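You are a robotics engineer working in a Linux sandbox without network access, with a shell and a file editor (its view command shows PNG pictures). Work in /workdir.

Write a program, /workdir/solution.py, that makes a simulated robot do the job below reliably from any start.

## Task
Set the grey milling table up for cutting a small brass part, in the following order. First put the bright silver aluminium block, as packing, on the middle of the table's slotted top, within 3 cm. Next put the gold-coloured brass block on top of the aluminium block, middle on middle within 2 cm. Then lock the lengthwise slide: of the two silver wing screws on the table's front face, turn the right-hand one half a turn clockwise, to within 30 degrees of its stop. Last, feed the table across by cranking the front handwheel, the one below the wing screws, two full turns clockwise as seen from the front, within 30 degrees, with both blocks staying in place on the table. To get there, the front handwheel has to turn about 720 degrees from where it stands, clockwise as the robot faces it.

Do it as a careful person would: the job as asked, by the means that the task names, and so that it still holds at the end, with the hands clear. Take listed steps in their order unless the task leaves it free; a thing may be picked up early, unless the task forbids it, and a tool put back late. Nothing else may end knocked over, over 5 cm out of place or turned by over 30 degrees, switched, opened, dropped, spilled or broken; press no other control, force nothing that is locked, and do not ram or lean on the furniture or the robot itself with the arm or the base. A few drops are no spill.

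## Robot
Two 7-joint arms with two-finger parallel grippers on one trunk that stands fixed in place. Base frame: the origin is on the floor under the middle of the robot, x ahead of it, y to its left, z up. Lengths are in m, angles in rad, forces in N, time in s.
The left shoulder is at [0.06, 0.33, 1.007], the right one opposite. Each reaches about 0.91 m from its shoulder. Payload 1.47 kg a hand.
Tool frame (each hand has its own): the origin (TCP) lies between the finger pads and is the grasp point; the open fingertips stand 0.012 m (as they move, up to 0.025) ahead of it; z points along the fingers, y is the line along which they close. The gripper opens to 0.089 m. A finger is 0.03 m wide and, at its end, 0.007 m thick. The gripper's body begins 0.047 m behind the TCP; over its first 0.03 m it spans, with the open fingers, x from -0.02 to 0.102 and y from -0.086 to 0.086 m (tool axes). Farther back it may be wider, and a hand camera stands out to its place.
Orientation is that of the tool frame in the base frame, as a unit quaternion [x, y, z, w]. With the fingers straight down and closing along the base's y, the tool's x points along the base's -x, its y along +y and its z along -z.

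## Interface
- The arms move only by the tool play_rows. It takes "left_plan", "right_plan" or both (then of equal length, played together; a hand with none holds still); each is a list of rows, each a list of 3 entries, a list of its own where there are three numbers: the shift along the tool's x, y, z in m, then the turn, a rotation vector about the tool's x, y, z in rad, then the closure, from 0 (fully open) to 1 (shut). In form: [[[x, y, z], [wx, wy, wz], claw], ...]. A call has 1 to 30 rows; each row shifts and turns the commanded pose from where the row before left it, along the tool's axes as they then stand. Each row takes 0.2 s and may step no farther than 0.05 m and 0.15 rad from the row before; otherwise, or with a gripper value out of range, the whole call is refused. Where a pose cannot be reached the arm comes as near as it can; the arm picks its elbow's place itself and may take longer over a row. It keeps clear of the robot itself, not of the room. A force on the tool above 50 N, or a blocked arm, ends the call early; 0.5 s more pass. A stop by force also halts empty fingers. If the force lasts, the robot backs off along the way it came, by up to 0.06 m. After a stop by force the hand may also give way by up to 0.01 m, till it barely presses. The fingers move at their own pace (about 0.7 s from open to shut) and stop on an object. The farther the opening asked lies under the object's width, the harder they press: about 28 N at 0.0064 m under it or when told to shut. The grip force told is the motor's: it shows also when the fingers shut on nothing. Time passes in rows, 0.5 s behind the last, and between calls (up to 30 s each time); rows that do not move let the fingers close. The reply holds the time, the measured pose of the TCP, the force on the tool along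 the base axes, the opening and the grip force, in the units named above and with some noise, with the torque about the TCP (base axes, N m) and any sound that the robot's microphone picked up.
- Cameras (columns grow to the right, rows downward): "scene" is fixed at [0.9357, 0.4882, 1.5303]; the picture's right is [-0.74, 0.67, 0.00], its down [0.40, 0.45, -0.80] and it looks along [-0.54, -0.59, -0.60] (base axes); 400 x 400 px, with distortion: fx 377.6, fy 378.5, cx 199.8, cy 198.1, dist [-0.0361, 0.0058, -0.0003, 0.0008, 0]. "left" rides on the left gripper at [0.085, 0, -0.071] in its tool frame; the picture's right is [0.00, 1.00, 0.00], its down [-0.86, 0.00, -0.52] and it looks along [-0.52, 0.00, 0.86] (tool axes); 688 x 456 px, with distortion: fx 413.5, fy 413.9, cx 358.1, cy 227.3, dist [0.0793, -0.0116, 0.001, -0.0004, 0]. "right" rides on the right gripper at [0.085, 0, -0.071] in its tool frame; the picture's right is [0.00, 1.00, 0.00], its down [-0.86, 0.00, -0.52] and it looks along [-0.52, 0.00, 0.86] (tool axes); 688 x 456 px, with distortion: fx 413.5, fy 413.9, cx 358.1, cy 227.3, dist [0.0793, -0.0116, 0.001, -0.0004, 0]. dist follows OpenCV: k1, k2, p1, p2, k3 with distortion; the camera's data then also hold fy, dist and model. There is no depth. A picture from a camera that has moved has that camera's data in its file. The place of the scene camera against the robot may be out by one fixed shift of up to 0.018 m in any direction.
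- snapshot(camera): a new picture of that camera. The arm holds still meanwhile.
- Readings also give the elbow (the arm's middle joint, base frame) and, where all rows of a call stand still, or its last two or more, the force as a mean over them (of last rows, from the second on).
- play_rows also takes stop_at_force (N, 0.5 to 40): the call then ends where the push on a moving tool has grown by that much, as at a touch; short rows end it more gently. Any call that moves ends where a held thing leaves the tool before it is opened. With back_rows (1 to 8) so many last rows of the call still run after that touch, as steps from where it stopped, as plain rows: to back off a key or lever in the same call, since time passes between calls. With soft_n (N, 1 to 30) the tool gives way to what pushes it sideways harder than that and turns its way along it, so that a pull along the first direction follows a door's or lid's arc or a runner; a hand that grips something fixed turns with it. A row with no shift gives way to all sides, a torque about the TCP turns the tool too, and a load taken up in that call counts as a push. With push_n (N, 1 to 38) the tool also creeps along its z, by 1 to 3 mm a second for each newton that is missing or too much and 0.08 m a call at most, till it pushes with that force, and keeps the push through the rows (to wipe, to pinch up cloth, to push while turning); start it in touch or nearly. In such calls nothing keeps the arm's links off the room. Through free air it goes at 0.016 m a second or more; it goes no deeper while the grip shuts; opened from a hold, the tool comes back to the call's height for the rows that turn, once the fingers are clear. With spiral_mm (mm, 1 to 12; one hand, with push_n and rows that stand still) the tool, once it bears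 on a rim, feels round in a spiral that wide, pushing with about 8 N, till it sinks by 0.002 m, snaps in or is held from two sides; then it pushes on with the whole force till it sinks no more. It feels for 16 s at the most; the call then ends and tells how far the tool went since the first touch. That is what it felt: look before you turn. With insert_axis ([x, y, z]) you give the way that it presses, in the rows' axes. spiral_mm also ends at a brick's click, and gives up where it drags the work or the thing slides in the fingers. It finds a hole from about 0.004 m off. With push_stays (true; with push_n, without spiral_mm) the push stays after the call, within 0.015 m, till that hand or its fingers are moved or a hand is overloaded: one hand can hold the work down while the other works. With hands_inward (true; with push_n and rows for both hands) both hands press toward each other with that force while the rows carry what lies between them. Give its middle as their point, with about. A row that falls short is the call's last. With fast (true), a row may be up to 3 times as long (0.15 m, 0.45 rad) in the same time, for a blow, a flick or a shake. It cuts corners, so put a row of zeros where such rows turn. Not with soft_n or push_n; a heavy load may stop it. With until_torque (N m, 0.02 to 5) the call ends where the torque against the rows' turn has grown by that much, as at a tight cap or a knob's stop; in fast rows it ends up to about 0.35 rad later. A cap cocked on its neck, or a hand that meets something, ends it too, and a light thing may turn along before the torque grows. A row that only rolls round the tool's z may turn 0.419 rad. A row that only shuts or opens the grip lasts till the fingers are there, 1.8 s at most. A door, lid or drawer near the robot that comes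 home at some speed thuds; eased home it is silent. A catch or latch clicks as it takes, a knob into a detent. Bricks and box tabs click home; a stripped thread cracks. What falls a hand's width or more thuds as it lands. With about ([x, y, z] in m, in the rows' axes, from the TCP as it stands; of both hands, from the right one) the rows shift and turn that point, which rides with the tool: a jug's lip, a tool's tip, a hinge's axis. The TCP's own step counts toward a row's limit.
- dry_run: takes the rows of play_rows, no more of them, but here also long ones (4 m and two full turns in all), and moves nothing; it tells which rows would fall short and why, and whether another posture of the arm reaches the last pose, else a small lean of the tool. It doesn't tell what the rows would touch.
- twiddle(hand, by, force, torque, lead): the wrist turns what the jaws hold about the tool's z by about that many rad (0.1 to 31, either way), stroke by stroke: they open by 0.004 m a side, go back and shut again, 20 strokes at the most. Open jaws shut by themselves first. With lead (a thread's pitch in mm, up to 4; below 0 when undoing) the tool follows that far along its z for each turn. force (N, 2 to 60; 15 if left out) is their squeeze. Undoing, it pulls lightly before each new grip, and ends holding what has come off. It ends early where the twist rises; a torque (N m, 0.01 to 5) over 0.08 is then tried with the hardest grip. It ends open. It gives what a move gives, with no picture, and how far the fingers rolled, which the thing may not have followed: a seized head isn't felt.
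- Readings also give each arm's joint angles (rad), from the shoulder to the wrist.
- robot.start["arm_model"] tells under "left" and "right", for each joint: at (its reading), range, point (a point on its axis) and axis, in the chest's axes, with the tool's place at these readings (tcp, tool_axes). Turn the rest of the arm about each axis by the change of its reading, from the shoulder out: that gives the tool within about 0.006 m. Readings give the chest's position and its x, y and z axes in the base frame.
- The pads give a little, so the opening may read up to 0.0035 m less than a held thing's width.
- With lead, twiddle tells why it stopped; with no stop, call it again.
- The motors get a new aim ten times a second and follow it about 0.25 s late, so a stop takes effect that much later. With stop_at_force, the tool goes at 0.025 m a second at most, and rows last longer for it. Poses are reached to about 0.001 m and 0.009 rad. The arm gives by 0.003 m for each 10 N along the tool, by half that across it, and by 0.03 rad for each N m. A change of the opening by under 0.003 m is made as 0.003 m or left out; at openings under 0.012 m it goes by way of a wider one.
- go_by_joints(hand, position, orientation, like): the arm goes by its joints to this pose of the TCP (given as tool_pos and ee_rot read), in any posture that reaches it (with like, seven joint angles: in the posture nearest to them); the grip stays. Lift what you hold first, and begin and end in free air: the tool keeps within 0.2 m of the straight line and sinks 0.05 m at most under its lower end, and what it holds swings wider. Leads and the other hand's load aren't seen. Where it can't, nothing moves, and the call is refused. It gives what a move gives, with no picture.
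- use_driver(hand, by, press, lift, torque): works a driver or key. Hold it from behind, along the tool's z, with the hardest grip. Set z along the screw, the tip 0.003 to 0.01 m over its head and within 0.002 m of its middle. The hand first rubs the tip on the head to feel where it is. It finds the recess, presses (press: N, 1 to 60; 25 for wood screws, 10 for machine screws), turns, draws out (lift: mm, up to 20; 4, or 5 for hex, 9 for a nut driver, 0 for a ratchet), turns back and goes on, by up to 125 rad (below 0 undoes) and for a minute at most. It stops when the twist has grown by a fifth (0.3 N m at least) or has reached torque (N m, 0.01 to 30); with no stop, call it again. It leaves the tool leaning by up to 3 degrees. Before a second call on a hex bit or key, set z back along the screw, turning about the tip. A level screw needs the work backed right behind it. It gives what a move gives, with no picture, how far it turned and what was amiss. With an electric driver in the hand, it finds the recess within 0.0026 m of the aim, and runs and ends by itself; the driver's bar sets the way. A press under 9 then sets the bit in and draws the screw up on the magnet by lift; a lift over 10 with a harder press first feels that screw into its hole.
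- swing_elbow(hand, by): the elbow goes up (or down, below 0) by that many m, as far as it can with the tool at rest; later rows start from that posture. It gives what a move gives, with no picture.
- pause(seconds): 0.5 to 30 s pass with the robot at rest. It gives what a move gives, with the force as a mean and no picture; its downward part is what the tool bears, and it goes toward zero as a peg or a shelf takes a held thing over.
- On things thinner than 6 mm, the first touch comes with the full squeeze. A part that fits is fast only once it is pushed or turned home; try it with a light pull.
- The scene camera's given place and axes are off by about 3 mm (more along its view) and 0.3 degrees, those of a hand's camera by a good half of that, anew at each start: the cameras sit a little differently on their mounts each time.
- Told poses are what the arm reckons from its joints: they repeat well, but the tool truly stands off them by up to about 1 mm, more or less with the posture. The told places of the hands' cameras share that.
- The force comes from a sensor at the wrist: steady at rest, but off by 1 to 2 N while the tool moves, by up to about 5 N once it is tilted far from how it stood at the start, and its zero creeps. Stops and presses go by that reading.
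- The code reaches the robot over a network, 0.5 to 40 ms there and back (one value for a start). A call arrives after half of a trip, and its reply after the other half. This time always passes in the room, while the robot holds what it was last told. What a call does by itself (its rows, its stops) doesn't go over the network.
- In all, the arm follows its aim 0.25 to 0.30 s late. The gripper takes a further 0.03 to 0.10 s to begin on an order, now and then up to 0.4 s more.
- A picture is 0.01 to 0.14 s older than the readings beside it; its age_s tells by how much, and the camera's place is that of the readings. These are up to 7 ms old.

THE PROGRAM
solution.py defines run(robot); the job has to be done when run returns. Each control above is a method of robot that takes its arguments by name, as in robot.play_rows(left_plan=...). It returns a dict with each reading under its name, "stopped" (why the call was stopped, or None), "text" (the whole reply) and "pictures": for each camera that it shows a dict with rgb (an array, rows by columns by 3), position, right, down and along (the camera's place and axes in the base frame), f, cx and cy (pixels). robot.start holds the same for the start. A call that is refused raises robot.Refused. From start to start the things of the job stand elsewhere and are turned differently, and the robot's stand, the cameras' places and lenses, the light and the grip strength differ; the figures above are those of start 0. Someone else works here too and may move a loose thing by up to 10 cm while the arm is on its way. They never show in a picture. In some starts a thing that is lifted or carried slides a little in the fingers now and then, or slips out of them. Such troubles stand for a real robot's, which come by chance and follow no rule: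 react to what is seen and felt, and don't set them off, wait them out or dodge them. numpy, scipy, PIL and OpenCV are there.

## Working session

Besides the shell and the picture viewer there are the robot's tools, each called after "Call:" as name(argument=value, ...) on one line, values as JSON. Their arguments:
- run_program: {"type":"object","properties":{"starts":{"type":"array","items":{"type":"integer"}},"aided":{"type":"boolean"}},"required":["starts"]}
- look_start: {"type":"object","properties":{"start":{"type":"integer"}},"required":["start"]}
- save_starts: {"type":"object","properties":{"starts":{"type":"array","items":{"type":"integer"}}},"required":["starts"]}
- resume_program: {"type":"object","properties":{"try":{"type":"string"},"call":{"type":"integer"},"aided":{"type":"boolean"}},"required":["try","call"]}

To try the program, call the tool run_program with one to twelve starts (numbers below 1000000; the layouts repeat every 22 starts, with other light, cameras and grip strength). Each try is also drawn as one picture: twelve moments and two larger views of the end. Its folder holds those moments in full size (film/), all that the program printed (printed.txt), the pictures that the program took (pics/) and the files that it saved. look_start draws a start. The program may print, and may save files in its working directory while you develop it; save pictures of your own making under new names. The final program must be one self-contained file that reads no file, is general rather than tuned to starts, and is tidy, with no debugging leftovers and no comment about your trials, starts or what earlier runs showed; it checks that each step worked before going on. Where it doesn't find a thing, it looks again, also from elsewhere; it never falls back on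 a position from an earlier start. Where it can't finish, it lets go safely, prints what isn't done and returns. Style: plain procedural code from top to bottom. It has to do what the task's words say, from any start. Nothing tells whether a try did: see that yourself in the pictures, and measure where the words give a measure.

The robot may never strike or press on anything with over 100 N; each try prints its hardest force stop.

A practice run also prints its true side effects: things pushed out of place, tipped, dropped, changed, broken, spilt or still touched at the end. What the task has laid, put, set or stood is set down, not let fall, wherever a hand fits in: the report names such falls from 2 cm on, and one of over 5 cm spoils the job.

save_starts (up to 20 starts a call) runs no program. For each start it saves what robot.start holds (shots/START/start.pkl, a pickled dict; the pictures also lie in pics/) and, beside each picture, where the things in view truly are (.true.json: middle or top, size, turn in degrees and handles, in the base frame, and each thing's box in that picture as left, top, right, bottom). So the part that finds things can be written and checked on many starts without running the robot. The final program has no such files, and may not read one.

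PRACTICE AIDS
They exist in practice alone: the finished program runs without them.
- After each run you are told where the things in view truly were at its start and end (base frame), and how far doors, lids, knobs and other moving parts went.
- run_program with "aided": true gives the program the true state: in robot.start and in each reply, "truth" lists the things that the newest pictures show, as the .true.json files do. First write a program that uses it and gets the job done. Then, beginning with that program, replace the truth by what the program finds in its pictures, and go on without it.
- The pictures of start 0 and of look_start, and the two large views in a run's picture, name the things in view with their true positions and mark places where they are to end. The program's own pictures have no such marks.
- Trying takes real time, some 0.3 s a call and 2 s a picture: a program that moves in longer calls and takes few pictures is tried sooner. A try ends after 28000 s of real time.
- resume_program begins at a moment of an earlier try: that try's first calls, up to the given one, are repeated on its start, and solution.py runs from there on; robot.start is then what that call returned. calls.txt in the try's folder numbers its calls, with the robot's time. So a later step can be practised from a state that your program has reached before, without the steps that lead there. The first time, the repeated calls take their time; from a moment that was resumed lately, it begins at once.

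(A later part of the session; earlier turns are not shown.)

Call:
run_program(starts=[3000,3001,3002,3003,3005,3006,3007,3008,3010,3011])

```text
start 3000: the program ran to its end; ended at 225 s after 143 calls; force stops 0; side effects: none; picture: runs/031_start3000/film.png
truly, at the start (base frame, m): aluminium block middle [0.496, -0.211, 0.895], turned -5.0 degrees; slotted table top top [0.715, -0.003, 1.012], turned -90.0 degrees; brass block middle [0.51, -0.11, 0.892], turned -90.0 degrees; right wing screw middle [0.613, -0.041, 0.981], turned to 0.0 degrees (shut 0.0, open 180.0); front handwheel middle [0.547, 0.011, 0.946], turned to -0.1 degrees (shut 0.0, open 360.0); front handwheel grip middle [0.504, 0.042, 0.934], turned to 0.0 degrees (shut 0.0, open 360.0); left wing screw middle [0.614, 0.05, 0.981], turned to 0.0 degrees (shut 0.0, open 180.0); steel bush middle [0.51, -0.31, 0.895], turned -90.0 degrees; long board middle [0.637, -0.046, 0.897], turned -90.0 degrees; end handwheel middle [0.714, -0.278, 0.989], turned to 0.0 degrees (shut 0.0, open 360.0); slotted table middle [0.715, -0.011, 0.995], slid to -0.0 (shut -0.095, open 0.115); nylon offcut middle [0.531, 0.342, 0.881], turned -65.0 degrees; saddle middle [0.714, 0.005, 0.966], slid to -0.0 (shut -0.025, open 0.075); flange nut middle [0.62, 0.298, 0.895], turned -70.0 degrees
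truly, at the end (base frame, m): aluminium block middle [0.721, -0.002, 1.027], turned 27.0 degrees; slotted table top top [0.72, -0.003, 1.012], turned -90.0 degrees; brass block middle [0.721, -0.001, 1.054], turned -63.0 degrees; right wing screw middle [0.619, -0.041, 0.981], turned to 162.5 degrees (shut 0.0, open 180.0); front handwheel middle [0.547, 0.011, 0.946], turned to 719.1 degrees (shut 0.0, open 360.0); small engine muffler middle [0.515, -0.532, 0.903], turned -118.0 degrees; flange nut middle [0.539, 0.4, 0.89], turned 77.0 degrees; short clamp bolt middle [0.543, 0.416, 0.891], turned 77.0 degrees; steel bush middle [0.51, -0.31, 0.895], turned -90.0 degrees; short bolt's clamp plate middle [0.56, 0.431, 0.892], slid to 0.011 (shut 0.0, open 0.066); digital caliper middle [0.561, 0.353, 0.884], turned -156.0 degrees; thread tape spool middle [0.8, 0.484, 1.175], turned -90.0 degrees; caliper slider middle [0.636, 0.375, 0.889], slid to 0.0 (shut 0.0, open 0.15); small plastic bag middle [0.606, 0.541, 0.883]; large brass washer middle [0.621, 0.494, 0.881], turned -90.0 degrees; long clamp bolt middle [0.627, 0.3, 0.896], turned -70.0 degrees
truly, parts that move: right wing screw turns from 0 (shut) to 180 (open) degrees: 0 at the start, 0 to 162.5 on the way, 162.5 at the end; front handwheel turns from 0 (shut) to 360 (open) degrees: -0.1 at the start, -0.2 to 719.1 on the way, 719.1 at the end; front handwheel grip turns from 0 (shut) to 360 (open) degrees: 0 at the start, 0 to 719 on the way, 719 at the end; left wing screw turns from 0 (shut) to 180 (open) degrees: 0 at the start, 0 to 0 on the way, 0 at the end; end handwheel turns from 0 (shut) to 360 (open) degrees: 0 at the start, 0 to 0.1 on the way, 0.1 at the end; slotted table slides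 from -95 (shut) to 115 (open) mm: -0 at the start, -0 to -0 on the way, -0 at the end; saddle slides from -25 (shut) to 75 (open) mm: -0 at the start, -0 to 6 on the way, 6 at the end; short bolt's clamp plate slides from 0 (shut) to 66 (open) mm: 11 at the start, 11 to 11 on the way, 11 at the end
Blocks stacked: aluminium 2 mm off the table's middle, brass 2 mm off the aluminium's.
Right wing screw turned by 164 degrees.
Front wheel turned by 719 degrees.
Blocks stacked: aluminium 2 mm off the table's middle, brass 1 mm off the aluminium's.

start 3001: the program ran to its end; ended at 228 s after 145 calls; force stops 0; side effects: none; picture: runs/031_start3001/film.png
truly, at the start (base frame, m): aluminium block middle [0.501, -0.148, 0.895], turned -170.0 degrees; slotted table top top [0.715, 0.047, 1.012], turned -90.0 degrees; brass block middle [0.51, -0.06, 0.892], turned -90.0 degrees; right wing screw middle [0.614, 0.009, 0.981], turned to 0.0 degrees (shut 0.0, open 180.0); front handwheel middle [0.547, 0.061, 0.946], turned to -0.1 degrees (shut 0.0, open 360.0); front handwheel grip middle [0.504, 0.092, 0.934], turned to 0.0 degrees (shut 0.0, open 360.0); steel bush middle [0.51, -0.26, 0.895], turned -90.0 degrees; left wing screw middle [0.614, 0.1, 0.981], turned to 0.0 degrees (shut 0.0, open 180.0); end handwheel middle [0.714, -0.228, 0.989], turned to 0.0 degrees (shut 0.0, open 360.0); slotted table middle [0.715, 0.039, 0.995], slid to -0.0 (shut -0.095, open 0.115); saddle middle [0.714, 0.055, 0.966], slid to -0.0 (shut -0.025, open 0.075); long board middle [0.638, 0.004, 0.897], turned -90.0 degrees; cross slide table middle [0.693, 0.055, 0.94], turned -90.0 degrees
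truly, at the end (base frame, m): aluminium block middle [0.722, 0.046, 1.027], turned -151.0 degrees; slotted table top top [0.72, 0.047, 1.012], turned -90.0 degrees; brass block middle [0.722, 0.046, 1.054], turned -60.0 degrees; right wing screw middle [0.619, 0.009, 0.981], turned to 165.1 degrees (shut 0.0, open 180.0); front handwheel middle [0.547, 0.062, 0.946], turned to 719.9 degrees (shut 0.0, open 360.0); small engine muffler middle [0.515, -0.482, 0.903], turned -118.0 degrees; flange nut middle [0.539, 0.45, 0.89], turned 77.0 degrees; short clamp bolt middle [0.543, 0.466, 0.891], turned 77.0 degrees; short bolt's clamp plate middle [0.56, 0.481, 0.892], slid to 0.011 (shut 0.0, open 0.066); digital caliper middle [0.561, 0.403, 0.884], turned -156.0 degrees; steel bush middle [0.51, -0.26, 0.895], turned -90.0 degrees; long clamp bolt middle [0.627, 0.35, 0.896], turned -70.0 degrees; caliper slider middle [0.636, 0.425, 0.889], slid to 0.0 (shut 0.0, open 0.15); large brass washer middle [0.621, 0.544, 0.881], turned -90.0 degrees; small plastic bag middle [0.606, 0.591, 0.883]
truly, parts that move: right wing screw turns from 0 (shut) to 180 (open) degrees: 0 at the start, 0 to 165.1 on the way, 165.1 at the end; front handwheel turns from 0 (shut) to 360 (open) degrees: -0.1 at the start, -0.1 to 719.9 on the way, 719.9 at the end; front handwheel grip turns from 0 (shut) to 360 (open) degrees: 0 at the start, 0 to 719.2 on the way, 719.2 at the end; left wing screw turns from 0 (shut) to 180 (open) degrees: 0 at the start, 0 to 0 on the way, 0 at the end; end handwheel turns from 0 (shut) to 360 (open) degrees: 0 at the start, 0 to 0.1 on the way, 0.1 at the end; slotted table slides from -95 (shut) to 115 (open) mm: -0 at the start, -0 to -0 on the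 way, -0 at the end; saddle slides from -25 (shut) to 75 (open) mm: -0 at the start, -0 to 6 on the way, 6 at the end; short bolt's clamp plate slides from 0 (shut) to 66 (open) mm: 11 at the start, 11 to 11 on the way, 11 at the end
Blocks stacked: aluminium 1 mm off the table's middle, brass 1 mm off the aluminium's.
Right wing screw turned by 165 degrees.
Front wheel turned by 720 degrees.
Blocks stacked: aluminium 2 mm off the table's middle, brass 1 mm off the aluminium's.

start 3002: the program ran to its end; ended at 241 s after 145 calls; force stops 0; side effects: none; picture: runs/031_start3002/film.png
truly, at the start (base frame, m): aluminium block middle [0.529, -0.217, 0.895], turned 72.0 degrees; slotted table top top [0.715, -0.003, 1.012], turned -90.0 degrees; brass block middle [0.51, -0.11, 0.892], turned -90.0 degrees; right wing screw middle [0.613, -0.041, 0.981], turned to 0.0 degrees (shut 0.0, open 180.0); front handwheel middle [0.547, 0.011, 0.946], turned to -0.1 degrees (shut 0.0, open 360.0); front handwheel grip middle [0.504, 0.042, 0.934], turned to 0.0 degrees (shut 0.0, open 360.0); left wing screw middle [0.614, 0.05, 0.981], turned to 0.0 degrees (shut 0.0, open 180.0); steel bush middle [0.51, -0.31, 0.895], turned -90.0 degrees; slotted table middle [0.715, -0.011, 0.995], slid to -0.0 (shut -0.095, open 0.115); saddle middle [0.714, 0.005, 0.966], slid to -0.0 (shut -0.025, open 0.075); long board middle [0.637, -0.046, 0.897], turned -90.0 degrees; cross slide table middle [0.693, 0.005, 0.94], turned -90.0 degrees; nylon offcut middle [0.531, 0.342, 0.881], turned -65.0 degrees; flange nut middle [0.62, 0.298, 0.895], turned -70.0 degrees; long bolt's clamp plate middle [0.63, 0.301, 0.898], slid to 0.0315 (shut 0.0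, open 0.076); long clamp bolt middle [0.627, 0.3, 0.896], turned -70.0 degrees
truly, at the end (base frame, m): aluminium block middle [0.719, -0.002, 1.027], turned 117.0 degrees; slotted table top top [0.72, -0.003, 1.012], turned -90.0 degrees; brass block middle [0.718, 0.0, 1.055], turned -63.0 degrees; right wing screw middle [0.619, -0.041, 0.981], turned to 163.4 degrees (shut 0.0, open 180.0); front handwheel middle [0.547, 0.011, 0.946], turned to 721.4 degrees (shut 0.0, open 360.0); small engine muffler middle [0.515, -0.532, 0.903], turned -118.0 degrees; steel bush middle [0.51, -0.31, 0.895], turned -90.0 degrees; digital caliper middle [0.561, 0.353, 0.884], turned -156.0 degrees; flange nut middle [0.62, 0.298, 0.895], turned -70.0 degrees; long bolt's clamp plate middle [0.629, 0.301, 0.897], slid to 0.0328 (shut 0.0, open 0.076); long clamp bolt middle [0.627, 0.3, 0.896], turned -70.0 degrees
truly, parts that move: right wing screw turns from 0 (shut) to 180 (open) degrees: 0 at the start, 0 to 163.4 on the way, 163.4 at the end; front handwheel turns from 0 (shut) to 360 (open) degrees: -0.1 at the start, -0.2 to 721.4 on the way, 721.4 at the end; front handwheel grip turns from 0 (shut) to 360 (open) degrees: 0 at the start, -0.8 to 720.2 on the way, 720.2 at the end; left wing screw turns from 0 (shut) to 180 (open) degrees: 0 at the start, 0 to 0 on the way, 0 at the end; slotted table slides from -95 (shut) to 115 (open) mm: -0 at the start, -0 to -0 on the way, -0 at the end; saddle slides from -25 (shut) to 75 (open) mm: -0 at the start, -0 to 6 on the way, 6 at the end; long bolt's clamp plate slides from 0 (shut) to 76 (open) mm: 31.5 at the start, 31.5 to 32.8 on the way, 32.8 at the end; short bolt's clamp plate slides from 0 (shut) to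 66 (open) mm: 11 at the start, 11 to 11 on the way, 11 at the end
Blocks stacked: aluminium 2 mm off the table's middle, brass 3 mm off the aluminium's.
Right wing screw turned by 164 degrees.
Front wheel turned by 721 degrees.
Blocks stacked: aluminium 2 mm off the table's middle, brass 2 mm off the aluminium's.

start 3003: the program ran to its end; ended at 233 s after 142 calls; force stops 0; side effects: none; picture: runs/031_start3003/film.png
truly, at the start (base frame, m): aluminium block middle [0.524, -0.115, 0.895], turned -55.0 degrees; slotted table top top [0.715, 0.097, 1.012], turned -90.0 degrees; brass block middle [0.537, -0.028, 0.892], turned -90.0 degrees; right wing screw middle [0.614, 0.059, 0.981], turned to 0.0 degrees (shut 0.0, open 180.0); front handwheel middle [0.547, 0.111, 0.946], turned to -0.1 degrees (shut 0.0, open 360.0); steel bush middle [0.51, -0.21, 0.895], turned -90.0 degrees; front handwheel grip middle [0.504, 0.142, 0.934], turned to 0.0 degrees (shut 0.0, open 360.0); end handwheel middle [0.715, -0.178, 0.989], turned to 0.0 degrees (shut 0.0, open 360.0); small engine muffler middle [0.515, -0.432, 0.903], turned -118.0 degrees; end handwheel grip middle [0.732, -0.221, 0.962], turned to -0.0 degrees (shut 0.0, open 360.0); left wing screw middle [0.614, 0.15, 0.981], turned to 0.0 degrees (shut 0.0, open 180.0)
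truly, at the end (base frame, m): aluminium block middle [0.72, 0.099, 1.027], turned -57.0 degrees; slotted table top top [0.721, 0.097, 1.012], turned -90.0 degrees; brass block middle [0.72, 0.099, 1.055], turned -56.0 degrees; right wing screw middle [0.619, 0.059, 0.981], turned to 164.6 degrees (shut 0.0, open 180.0); front handwheel middle [0.547, 0.111, 0.946], turned to 717.9 degrees (shut 0.0, open 360.0); small engine muffler middle [0.515, -0.432, 0.903], turned -118.0 degrees; digital caliper middle [0.561, 0.453, 0.884], turned -156.0 degrees; flange nut middle [0.62, 0.398, 0.895], turned -70.0 degrees; long bolt's clamp plate middle [0.629, 0.401, 0.897], slid to 0.0328 (shut 0.0, open 0.076); long clamp bolt middle [0.627, 0.4, 0.896], turned -70.0 degrees; front handwheel grip middle [0.504, 0.141, 0.933], turned to 717.8 degrees (shut 0.0, open 360.0); steel bush middle [0.51, -0.21, 0.895], turned -90.0 degrees; left wing screw middle [0.619, 0.15, 0.981], turned to 0.0 degrees (shut 0.0, open 180.0)
truly, parts that move: right wing screw turns from 0 (shut) to 180 (open) degrees: 0 at the start, 0 to 164.6 on the way, 164.6 at the end; front handwheel turns from 0 (shut) to 360 (open) degrees: -0.1 at the start, -0.4 to 717.9 on the way, 717.9 at the end; front handwheel grip turns from 0 (shut) to 360 (open) degrees: 0 at the start, -0.6 to 717.8 on the way, 717.8 at the end; end handwheel turns from 0 (shut) to 360 (open) degrees: 0 at the start, 0 to 0.1 on the way, 0.1 at the end; end handwheel grip turns from 0 (shut) to 360 (open) degrees: -0 at the start, -0 to -0 on the way, -0 at the end; left wing screw turns from 0 (shut) to 180 (open) degrees: 0 at the start, 0 to 0 on the way, 0 at the end; short bolt's clamp plate slides from 0 (shut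) to 66 (open) mm: 11 at the start, 11 to 11 on the way, 11 at the end; long bolt's clamp plate slides from 0 (shut) to 76 (open) mm: 31.5 at the start, 31.5 to 32.8 on the way, 32.8 at the end
Blocks stacked: aluminium 3 mm off the table's middle, brass 2 mm off the aluminium's.
Right wing screw turned by 165 degrees.
Front wheel turned by 718 degrees.
Blocks stacked: aluminium 3 mm off the table's middle, brass 2 mm off the aluminium's.

start 3005: the program ran to its end; ended at 238 s after 145 calls; force stops 0; side effects: none; picture: runs/031_start3005/film.png
truly, at the start (base frame, m): aluminium block middle [0.526, -0.162, 0.895], turned -162.0 degrees; slotted table top top [0.715, 0.047, 1.012], turned -90.0 degrees; brass block middle [0.502, -0.055, 0.892], turned -90.0 degrees; right wing screw middle [0.614, 0.009, 0.981], turned to 0.0 degrees (shut 0.0, open 180.0); front handwheel middle [0.547, 0.061, 0.946], turned to -0.1 degrees (shut 0.0, open 360.0); front handwheel grip middle [0.504, 0.092, 0.934], turned to 0.0 degrees (shut 0.0, open 360.0); steel bush middle [0.51, -0.26, 0.895], turned -90.0 degrees; left wing screw middle [0.614, 0.1, 0.981], turned to 0.0 degrees (shut 0.0, open 180.0); end handwheel middle [0.714, -0.228, 0.989], turned to 0.0 degrees (shut 0.0, open 360.0); long board middle [0.638, 0.004, 0.897], turned -90.0 degrees; slotted table middle [0.715, 0.039, 0.995], slid to -0.0 (shut -0.095, open 0.115)
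truly, at the end (base frame, m): aluminium block middle [0.719, 0.044, 1.027], turned -150.0 degrees; slotted table top top [0.721, 0.047, 1.012], turned -90.0 degrees; brass block middle [0.718, 0.044, 1.055], turned -60.0 degrees; right wing screw middle [0.619, 0.009, 0.981], turned to 164.5 degrees (shut 0.0, open 180.0); front handwheel middle [0.547, 0.061, 0.946], turned to 718.9 degrees (shut 0.0, open 360.0); small engine muffler middle [0.515, -0.482, 0.903], turned -118.0 degrees; flange nut middle [0.539, 0.45, 0.89], turned 77.0 degrees; short clamp bolt middle [0.543, 0.466, 0.891], turned 77.0 degrees; short bolt's clamp plate middle [0.56, 0.481, 0.892], slid to 0.011 (shut 0.0, open 0.066); digital caliper middle [0.561, 0.403, 0.884], turned -156.0 degrees; steel bush middle [0.51, -0.26, 0.895], turned -90.0 degrees; caliper slider middle [0.636, 0.425, 0.889], slid to 0.0 (shut 0.0, open 0.15); large brass washer middle [0.621, 0.544, 0.881], turned -90.0 degrees; small plastic bag middle [0.606, 0.591, 0.883]
truly, parts that move: right wing screw turns from 0 (shut) to 180 (open) degrees: 0 at the start, 0 to 164.5 on the way, 164.5 at the end; front handwheel turns from 0 (shut) to 360 (open) degrees: -0.1 at the start, -1.1 to 718.9 on the way, 718.9 at the end; front handwheel grip turns from 0 (shut) to 360 (open) degrees: 0 at the start, -2.5 to 717.9 on the way, 717.9 at the end; left wing screw turns from 0 (shut) to 180 (open) degrees: 0 at the start, 0 to 0 on the way, 0 at the end; end handwheel turns from 0 (shut) to 360 (open) degrees: 0 at the start, 0 to 0.1 on the way, 0.1 at the end; slotted table slides from -95 (shut) to 115 (open) mm: -0 at the start, -0 to -0 on the way, -0 at the end; short bolt's clamp plate slides from 0 (shut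) to 66 (open) mm: 11 at the start, 11 to 11 on the way, 11 at the end; long bolt's clamp plate slides from 0 (shut) to 76 (open) mm: 31.5 at the start, 31.5 to 33.2 on the way, 33.2 at the end
Blocks stacked: aluminium 2 mm off the table's middle, brass 2 mm off the aluminium's.
Right wing screw turned by 164 degrees.
Front wheel turned by 719 degrees.
Blocks stacked: aluminium 2 mm off the table's middle, brass 1 mm off the aluminium's.

start 3006: the program ran to its end; ended at 237 s after 144 calls; force stops 0; side effects: none; picture: runs/031_start3006/film.png
truly, at the start (base frame, m): aluminium block middle [0.506, -0.167, 0.895], turned 156.0 degrees; slotted table top top [0.715, 0.047, 1.012], turned -90.0 degrees; brass block middle [0.51, -0.06, 0.892], turned -90.0 degrees; right wing screw middle [0.614, 0.009, 0.981], turned to 0.0 degrees (shut 0.0, open 180.0); front handwheel middle [0.547, 0.061, 0.946], turned to -0.1 degrees (shut 0.0, open 360.0); steel bush middle [0.51, -0.26, 0.895], turned -90.0 degrees; front handwheel grip middle [0.504, 0.092, 0.934], turned to 0.0 degrees (shut 0.0, open 360.0); left wing screw middle [0.614, 0.1, 0.981], turned to 0.0 degrees (shut 0.0, open 180.0); end handwheel middle [0.714, -0.228, 0.989], turned to 0.0 degrees (shut 0.0, open 360.0); long board middle [0.638, 0.004, 0.897], turned -90.0 degrees; slotted table middle [0.715, 0.039, 0.995], slid to -0.0 (shut -0.095, open 0.115); end handwheel grip middle [0.732, -0.271, 0.962], turned to -0.0 degrees (shut 0.0, open 360.0); saddle middle [0.714, 0.055, 0.966], slid to -0.0 (shut -0.025, open 0.075)
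truly, at the end (base frame, m): aluminium block middle [0.72, 0.049, 1.027], turned 120.0 degrees; slotted table top top [0.72, 0.048, 1.012], turned -90.0 degrees; brass block middle [0.721, 0.048, 1.055], turned -60.0 degrees; right wing screw middle [0.619, 0.01, 0.981], turned to 165.1 degrees (shut 0.0, open 180.0); front handwheel middle [0.547, 0.062, 0.946], turned to 717.8 degrees (shut 0.0, open 360.0); small engine muffler middle [0.515, -0.482, 0.903], turned -118.0 degrees; digital caliper middle [0.561, 0.403, 0.884], turned -156.0 degrees; steel bush middle [0.51, -0.26, 0.895], turned -90.0 degrees; flange nut middle [0.62, 0.348, 0.895], turned -70.0 degrees; long bolt's clamp plate middle [0.629, 0.351, 0.897], slid to 0.0327 (shut 0.0, open 0.076); long clamp bolt middle [0.627, 0.35, 0.896], turned -70.0 degrees
truly, parts that move: right wing screw turns from 0 (shut) to 180 (open) degrees: 0 at the start, 0 to 165.1 on the way, 165.1 at the end; front handwheel turns from 0 (shut) to 360 (open) degrees: -0.1 at the start, -0.2 to 717.8 on the way, 717.8 at the end; front handwheel grip turns from 0 (shut) to 360 (open) degrees: 0 at the start, 0 to 717 on the way, 717 at the end; left wing screw turns from 0 (shut) to 180 (open) degrees: 0 at the start, 0 to 0 on the way, 0 at the end; end handwheel turns from 0 (shut) to 360 (open) degrees: 0 at the start, 0 to 0.1 on the way, 0.1 at the end; slotted table slides from -95 (shut) to 115 (open) mm: -0 at the start, -0 to -0 on the way, -0 at the end; end handwheel grip turns from 0 (shut) to 360 (open) degrees: -0 at the start, -0 to -0 on the way, -0 at the end; saddle slides from -25 (shut) to 75 (open) mm: -0 at the start, -0 to 6 on the way, 6 at the end
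Blocks stacked: aluminium 2 mm off the table's middle, brass 1 mm off the aluminium's.
Right wing screw turned by 165 degrees.
Front wheel turned by 718 degrees.
Blocks stacked: aluminium 2 mm off the table's middle, brass 1 mm off the aluminium's.

start 3007: the program ran to its end; ended at 235 s after 141 calls; force stops 0; side effects: none; picture: runs/031_start3007/film.png
truly, at the start (base frame, m): aluminium block middle [0.51, -0.15, 0.895], turned -90.0 degrees; slotted table top top [0.715, 0.047, 1.012], turned -90.0 degrees; brass block middle [0.532, -0.069, 0.892], turned -90.0 degrees; right wing screw middle [0.614, 0.009, 0.981], turned to 0.0 degrees (shut 0.0, open 180.0); front handwheel middle [0.547, 0.061, 0.946], turned to -0.1 degrees (shut 0.0, open 360.0); front handwheel grip middle [0.504, 0.092, 0.934], turned to 0.0 degrees (shut 0.0, open 360.0); left wing screw middle [0.614, 0.1, 0.981], turned to 0.0 degrees (shut 0.0, open 180.0); slotted table middle [0.715, 0.039, 0.995], slid to -0.0 (shut -0.095, open 0.115); long board middle [0.638, 0.004, 0.897], turned -90.0 degrees; saddle middle [0.714, 0.055, 0.966], slid to -0.0 (shut -0.025, open 0.075); nylon offcut middle [0.531, 0.392, 0.881], turned -65.0 degrees; cross slide table middle [0.693, 0.055, 0.94], turned -90.0 degrees; flange nut middle [0.62, 0.348, 0.895], turned -70.0 degrees; long bolt's clamp plate middle [0.63, 0.351, 0.898], slid to 0.0315 (shut 0.0, open 0.076); long clamp bolt middle [0.627, 0.35, 0.896], turned -70.0 degrees; digital caliper middle [0.561, 0.403, 0.884], turned -156.0 degrees
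truly, at the end (base frame, m): aluminium block middle [0.72, 0.048, 1.027], turned -60.0 degrees; slotted table top top [0.72, 0.047, 1.012], turned -90.0 degrees; brass block middle [0.719, 0.05, 1.055], turned -60.0 degrees; right wing screw middle [0.619, 0.009, 0.981], turned to 164.8 degrees (shut 0.0, open 180.0); front handwheel middle [0.547, 0.061, 0.946], turned to 719.0 degrees (shut 0.0, open 360.0); small engine muffler middle [0.515, -0.482, 0.903], turned -118.0 degrees; digital caliper middle [0.561, 0.403, 0.884], turned -156.0 degrees; steel bush middle [0.51, -0.26, 0.895], turned -90.0 degrees; flange nut middle [0.62, 0.348, 0.895], turned -70.0 degrees; long bolt's clamp plate middle [0.629, 0.351, 0.897], slid to 0.0329 (shut 0.0, open 0.076); long clamp bolt middle [0.627, 0.35, 0.896], turned -70.0 degrees
truly, parts that move: right wing screw turns from 0 (shut) to 180 (open) degrees: 0 at the start, 0 to 164.8 on the way, 164.8 at the end; front handwheel turns from 0 (shut) to 360 (open) degrees: -0.1 at the start, -0.7 to 719 on the way, 719 at the end; front handwheel grip turns from 0 (shut) to 360 (open) degrees: 0 at the start, -1.3 to 718.7 on the way, 718.7 at the end; left wing screw turns from 0 (shut) to 180 (open) degrees: 0 at the start, 0 to 0 on the way, 0 at the end; slotted table slides from -95 (shut) to 115 (open) mm: -0 at the start, -0 to -0 on the way, -0 at the end; saddle slides from -25 (shut) to 75 (open) mm: -0 at the start, -0 to 6 on the way, 6 at the end; long bolt's clamp plate slides from 0 (shut) to 76 (open) mm: 31.5 at the start, 31.5 to 32.9 on the way, 32.9 at the end; short bolt's clamp plate slides from 0 (shut) to 66 (open) mm: 11 at the start, 11 to 11 on the way, 11 at the end
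Blocks stacked: aluminium 2 mm off the table's middle, brass 2 mm off the aluminium's.
Right wing screw turned by 165 degrees.
Front wheel turned by 719 degrees.
Blocks stacked: aluminium 2 mm off the table's middle, brass 2 mm off the aluminium's.

start 3008: the program ran to its end; ended at 230 s after 144 calls; force stops 0; side effects: none; picture: runs/031_start3008/film.png
truly, at the start (base frame, m): aluminium block middle [0.498, -0.082, 0.895], turned -145.0 degrees; slotted table top top [0.715, 0.097, 1.012], turned -90.0 degrees; brass block middle [0.495, -0.017, 0.892], turned -90.0 degrees; right wing screw middle [0.614, 0.059, 0.981], turned to 0.0 degrees (shut 0.0, open 180.0); front handwheel middle [0.547, 0.111, 0.946], turned to -0.1 degrees (shut 0.0, open 360.0); front handwheel grip middle [0.504, 0.142, 0.934], turned to 0.0 degrees (shut 0.0, open 360.0); left wing screw middle [0.614, 0.15, 0.981], turned to 0.0 degrees (shut 0.0, open 180.0); steel bush middle [0.51, -0.21, 0.895], turned -90.0 degrees
truly, at the end (base frame, m): aluminium block middle [0.721, 0.099, 1.027], turned -147.0 degrees; slotted table top top [0.721, 0.098, 1.012], turned -90.0 degrees; brass block middle [0.72, 0.099, 1.054], turned -56.0 degrees; right wing screw middle [0.619, 0.06, 0.981], turned to 165.2 degrees (shut 0.0, open 180.0); front handwheel middle [0.547, 0.112, 0.946], turned to 721.4 degrees (shut 0.0, open 360.0); small engine muffler middle [0.515, -0.432, 0.903], turned -118.0 degrees; flange nut middle [0.539, 0.5, 0.89], turned 77.0 degrees; short clamp bolt middle [0.543, 0.516, 0.891], turned 77.0 degrees; digital caliper middle [0.561, 0.453, 0.884], turned -156.0 degrees; short bolt's clamp plate middle [0.56, 0.531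, 0.892], slid to 0.011 (shut 0.0, open 0.066); front handwheel grip middle [0.504, 0.142, 0.935], turned to 723.0 degrees (shut 0.0, open 360.0); steel bush middle [0.51, -0.21, 0.895], turned -90.0 degrees; left wing screw middle [0.62, 0.15, 0.981], turned to 0.0 degrees (shut 0.0, open 180.0)
truly, parts that move: right wing screw turns from 0 (shut) to 180 (open) degrees: 0 at the start, 0 to 165.2 on the way, 165.2 at the end; front handwheel turns from 0 (shut) to 360 (open) degrees: -0.1 at the start, -0.2 to 721.4 on the way, 721.4 at the end; front handwheel grip turns from 0 (shut) to 360 (open) degrees: 0 at the start, 0 to 723 on the way, 723 at the end; left wing screw turns from 0 (shut) to 180 (open) degrees: 0 at the start, 0 to 0 on the way, 0 at the end; short bolt's clamp plate slides from 0 (shut) to 66 (open) mm: 11 at the start, 11 to 11 on the way, 11 at the end; long bolt's clamp plate slides from 0 (shut) to 76 (open) mm: 31.5 at the start, 31.5 to 32.6 on the way, 32.6 at the end; caliper slider slides from 0 (shut) to 150 (open) mm: 0 at the start, 0 to 0 on the way, 0 at the end; end handwheel turns from 0 (shut) to 360 (open) degrees: 0 at the start, 0 to 0.1 on the way, 0.1 at the end
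Blocks stacked: aluminium 2 mm off the table's middle, brass 1 mm off the aluminium's.
Right wing screw turned by 166 degrees.
Front wheel turned by 722 degrees.
Blocks stacked: aluminium 2 mm off the table's middle, brass 1 mm off the aluminium's.

start 3010: the program ran to its end; ended at 232 s after 144 calls; force stops 0; side effects: none; picture: runs/031_start3010/film.png
truly, at the start (base frame, m): aluminium block middle [0.509, -0.212, 0.895], turned -115.0 degrees; slotted table top top [0.715, -0.003, 1.012], turned -90.0 degrees; brass block middle [0.526, -0.107, 0.892], turned -90.0 degrees; right wing screw middle [0.613, -0.041, 0.981], turned to 0.0 degrees (shut 0.0, open 180.0); front handwheel middle [0.547, 0.011, 0.946], turned to -0.1 degrees (shut 0.0, open 360.0); front handwheel grip middle [0.504, 0.042, 0.934], turned to 0.0 degrees (shut 0.0, open 360.0); left wing screw middle [0.614, 0.05, 0.981], turned to 0.0 degrees (shut 0.0, open 180.0); steel bush middle [0.51, -0.31, 0.895], turned -90.0 degrees
truly, at the end (base frame, m): aluminium block middle [0.72, -0.002, 1.027], turned -63.0 degrees; slotted table top top [0.721, -0.002, 1.012], turned -90.0 degrees; brass block middle [0.72, -0.002, 1.055], turned -63.0 degrees; right wing screw middle [0.619, -0.04, 0.981], turned to 164.9 degrees (shut 0.0, open 180.0); front handwheel middle [0.547, 0.012, 0.946], turned to 721.0 degrees (shut 0.0, open 360.0); small engine muffler middle [0.515, -0.532, 0.903], turned -118.0 degrees; steel bush middle [0.51, -0.31, 0.895], turned -90.0 degrees; digital caliper middle [0.561, 0.353, 0.884], turned -156.0 degrees; flange nut middle [0.62, 0.298, 0.895], turned -70.0 degrees; long bolt's clamp plate middle [0.629,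 0.301, 0.897], slid to 0.0326 (shut 0.0, open 0.076); long clamp bolt middle [0.627, 0.3, 0.896], turned -70.0 degrees
truly, parts that move: right wing screw turns from 0 (shut) to 180 (open) degrees: 0 at the start, 0 to 164.9 on the way, 164.9 at the end; front handwheel turns from 0 (shut) to 360 (open) degrees: -0.1 at the start, -0.2 to 721 on the way, 721 at the end; front handwheel grip turns from 0 (shut) to 360 (open) degrees: 0 at the start, 0 to 720.9 on the way, 720.9 at the end; left wing screw turns from 0 (shut) to 180 (open) degrees: 0 at the start, 0 to 0 on the way, 0 at the end; short bolt's clamp plate slides from 0 (shut) to 66 (open) mm: 11 at the start, 11 to 11 on the way, 11 at the end; caliper slider slides from 0 (shut) to 150 (open) mm: 0 at the start, 0 to 0 on the way, 0 at the end; long bolt's clamp plate slides from 0 (shut) to 76 (open) mm: 31.5 at the start, 31.5 to 32.6 on the way, 32.6 at the end; slotted table slides from -95 (shut) to 115 (open) mm: -0 at the start, -0 to -0 on the way, -0 at the end
Blocks stacked: aluminium 1 mm off the table's middle, brass 1 mm off the aluminium's.
Right wing screw turned by 165 degrees.
Front wheel turned by 721 degrees.
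Blocks stacked: aluminium 2 mm off the table's middle, brass 2 mm off the aluminium's.

start 3011: the program ran to its end; ended at 239 s after 143 calls; force stops 0; side effects: none; picture: runs/031_start3011/film.png
truly, at the start (base frame, m): aluminium block middle [0.51, -0.1, 0.895], turned -90.0 degrees; slotted table top top [0.715, 0.097, 1.012], turned -90.0 degrees; brass block middle [0.503, -0.014, 0.892], turned -90.0 degrees; right wing screw middle [0.614, 0.059, 0.981], turned to 0.0 degrees (shut 0.0, open 180.0); front handwheel middle [0.547, 0.111, 0.946], turned to -0.1 degrees (shut 0.0, open 360.0); front handwheel grip middle [0.504, 0.142, 0.934], turned to 0.0 degrees (shut 0.0, open 360.0); steel bush middle [0.51, -0.21, 0.895], turned -90.0 degrees; left wing screw middle [0.614, 0.15, 0.981], turned to 0.0 degrees (shut 0.0, open 180.0)
truly, at the end (base frame, m): aluminium block middle [0.721, 0.096, 1.027], turned -57.0 degrees; slotted table top top [0.721, 0.097, 1.012], turned -90.0 degrees; brass block middle [0.721, 0.095, 1.054], turned -57.0 degrees; right wing screw middle [0.62, 0.059, 0.981], turned to 165.4 degrees (shut 0.0, open 180.0); front handwheel middle [0.547, 0.111, 0.946], turned to 720.5 degrees (shut 0.0, open 360.0); small engine muffler middle [0.515, -0.432, 0.903], turned -118.0 degrees; flange nut middle [0.539, 0.5, 0.89], turned 77.0 degrees; short clamp bolt middle [0.543, 0.516, 0.891], turned 77.0 degrees; digital caliper middle [0.561, 0.453, 0.884], turned -156.0 degrees; short bolt's clamp plate middle [0.56, 0.531, 0.892], slid to 0.011 (shut 0.0, open 0.066); long clamp bolt middle [0.627, 0.4, 0.896], turned -70.0 degrees; front handwheel grip middle [0.504, 0.142, 0.934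], turned to 723.2 degrees (shut 0.0, open 360.0); steel bush middle [0.51, -0.21, 0.895], turned -90.0 degrees; left wing screw middle [0.62, 0.15, 0.981], turned to 0.0 degrees (shut 0.0, open 180.0)
truly, parts that move: right wing screw turns from 0 (shut) to 180 (open) degrees: 0 at the start, 0 to 165.4 on the way, 165.4 at the end; front handwheel turns from 0 (shut) to 360 (open) degrees: -0.1 at the start, -0.2 to 720.5 on the way, 720.5 at the end; front handwheel grip turns from 0 (shut) to 360 (open) degrees: 0 at the start, 0 to 723.2 on the way, 723.2 at the end; left wing screw turns from 0 (shut) to 180 (open) degrees: 0 at the start, 0 to 0 on the way, 0 at the end; short bolt's clamp plate slides from 0 (shut) to 66 (open) mm: 11 at the start, 11 to 11 on the way, 11 at the end; long bolt's clamp plate slides from 0 (shut) to 76 (open) mm: 31.5 at the start, 31.5 to 32.8 on the way, 32.8 at the end; caliper slider slides from 0 (shut) to 150 (open) mm: 0 at the start, 0 to 0 on the way, 0 at the end; end handwheel turns from 0 (shut) to 360 (open) degrees: 0 at the start, 0 to 0.1 on the way, 0.1 at the end
Blocks stacked: aluminium 1 mm off the table's middle, brass 2 mm off the aluminium's.
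Right wing screw turned by 166 degrees.
Front wheel turned by 719 degrees.
Blocks stacked: aluminium 1 mm off the table's middle, brass 2 mm off the aluminium's.
```

View /workdir/runs/030_start2041/film.png

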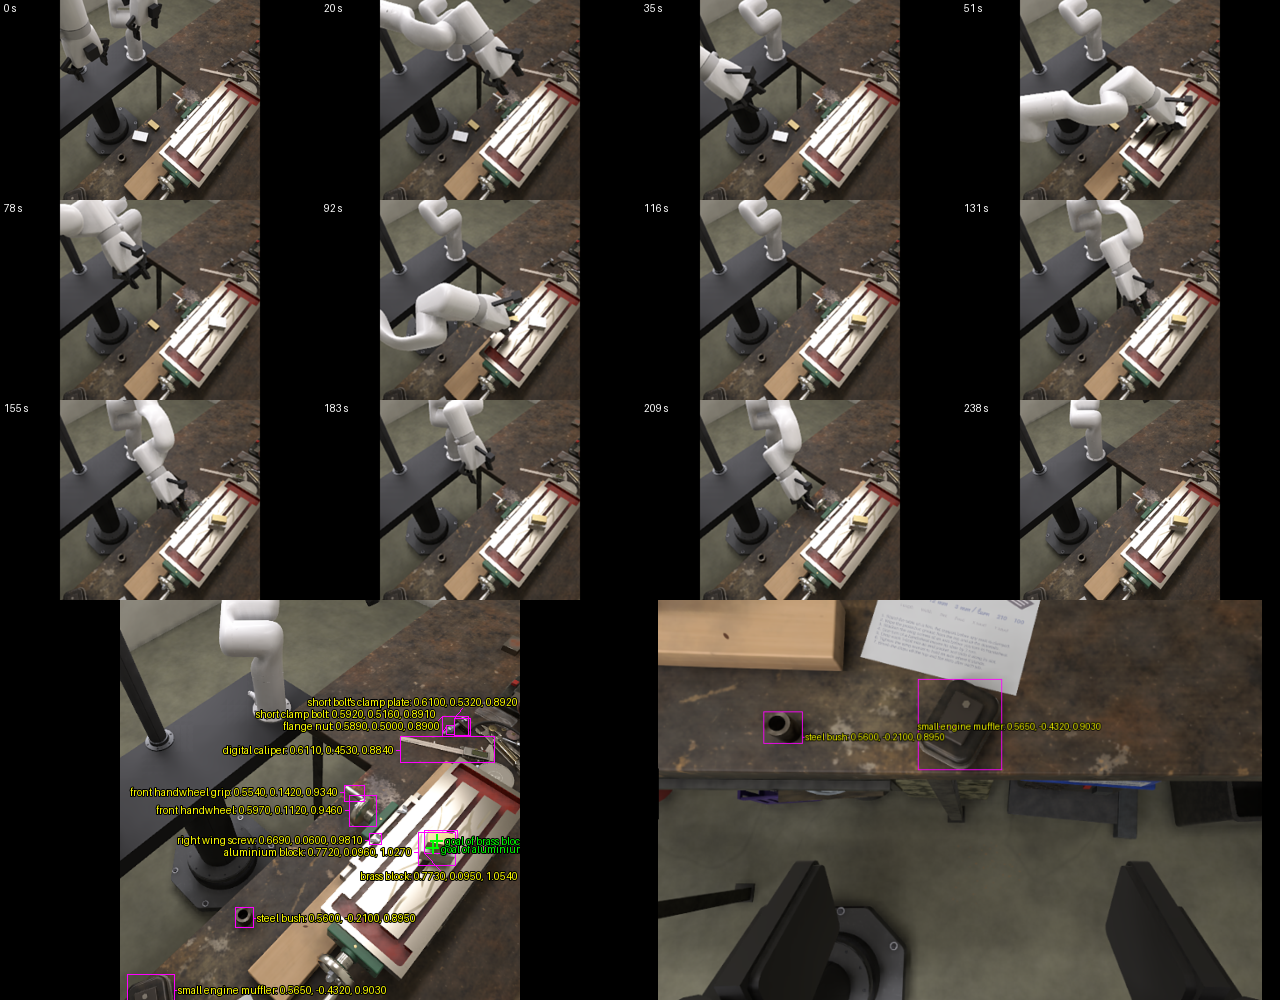

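```bash
cd /workdir && md5sum solution.py runs/031_start3011/solution.py runs/030_start2000/solution.py && grep -nE "^import|^from|open\(|pickle|truth|_log|TODO|debug" solution.py; grep -n "print(" solution.py; python -m pyflakes solution.py; python - <<'EOF'
import ast,re
s=open('/workdir/solution.py').read(); t=ast.parse(s)
names=[n.name for n in t.body if isinstance(n,ast.FunctionDef)]+[x.id for n in t.body if isinstance(n,ast.Assign) for tg in n.targets for x in ast.walk(tg) if isinstance(x,ast.Name)]
print('unused:',[n for n in names if len(re.findall(r'\b'+n+r'\b',s))<2])
EOF
```

```text
f61165d1340ec94c760f47b6078ef072  solution.py
f61165d1340ec94c760f47b6078ef072  runs/031_start3011/solution.py
f61165d1340ec94c760f47b6078ef072  runs/030_start2000/solution.py
6:import itertools
8:import cv2
9:import numpy as np
10:from scipy.ndimage import gaussian_filter1d
11:from scipy.optimize import least_squares
12:from scipy.spatial.transform import Rotation
874:            print(f"Blocks stacked: aluminium {1000 * apart(rest, machine[:3]):.0f} mm off the table's middle, "
960:            print(f"Right wing screw turned by {done:.0f} degrees.")
1014:            print(f"Front wheel turned by {done:.0f} degrees.")
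1055:        print(f"Stopped: {trouble}. Not done: {', '.join(to_do)}.")
unused: ['run']
python3.13: No module named pyflakes
```

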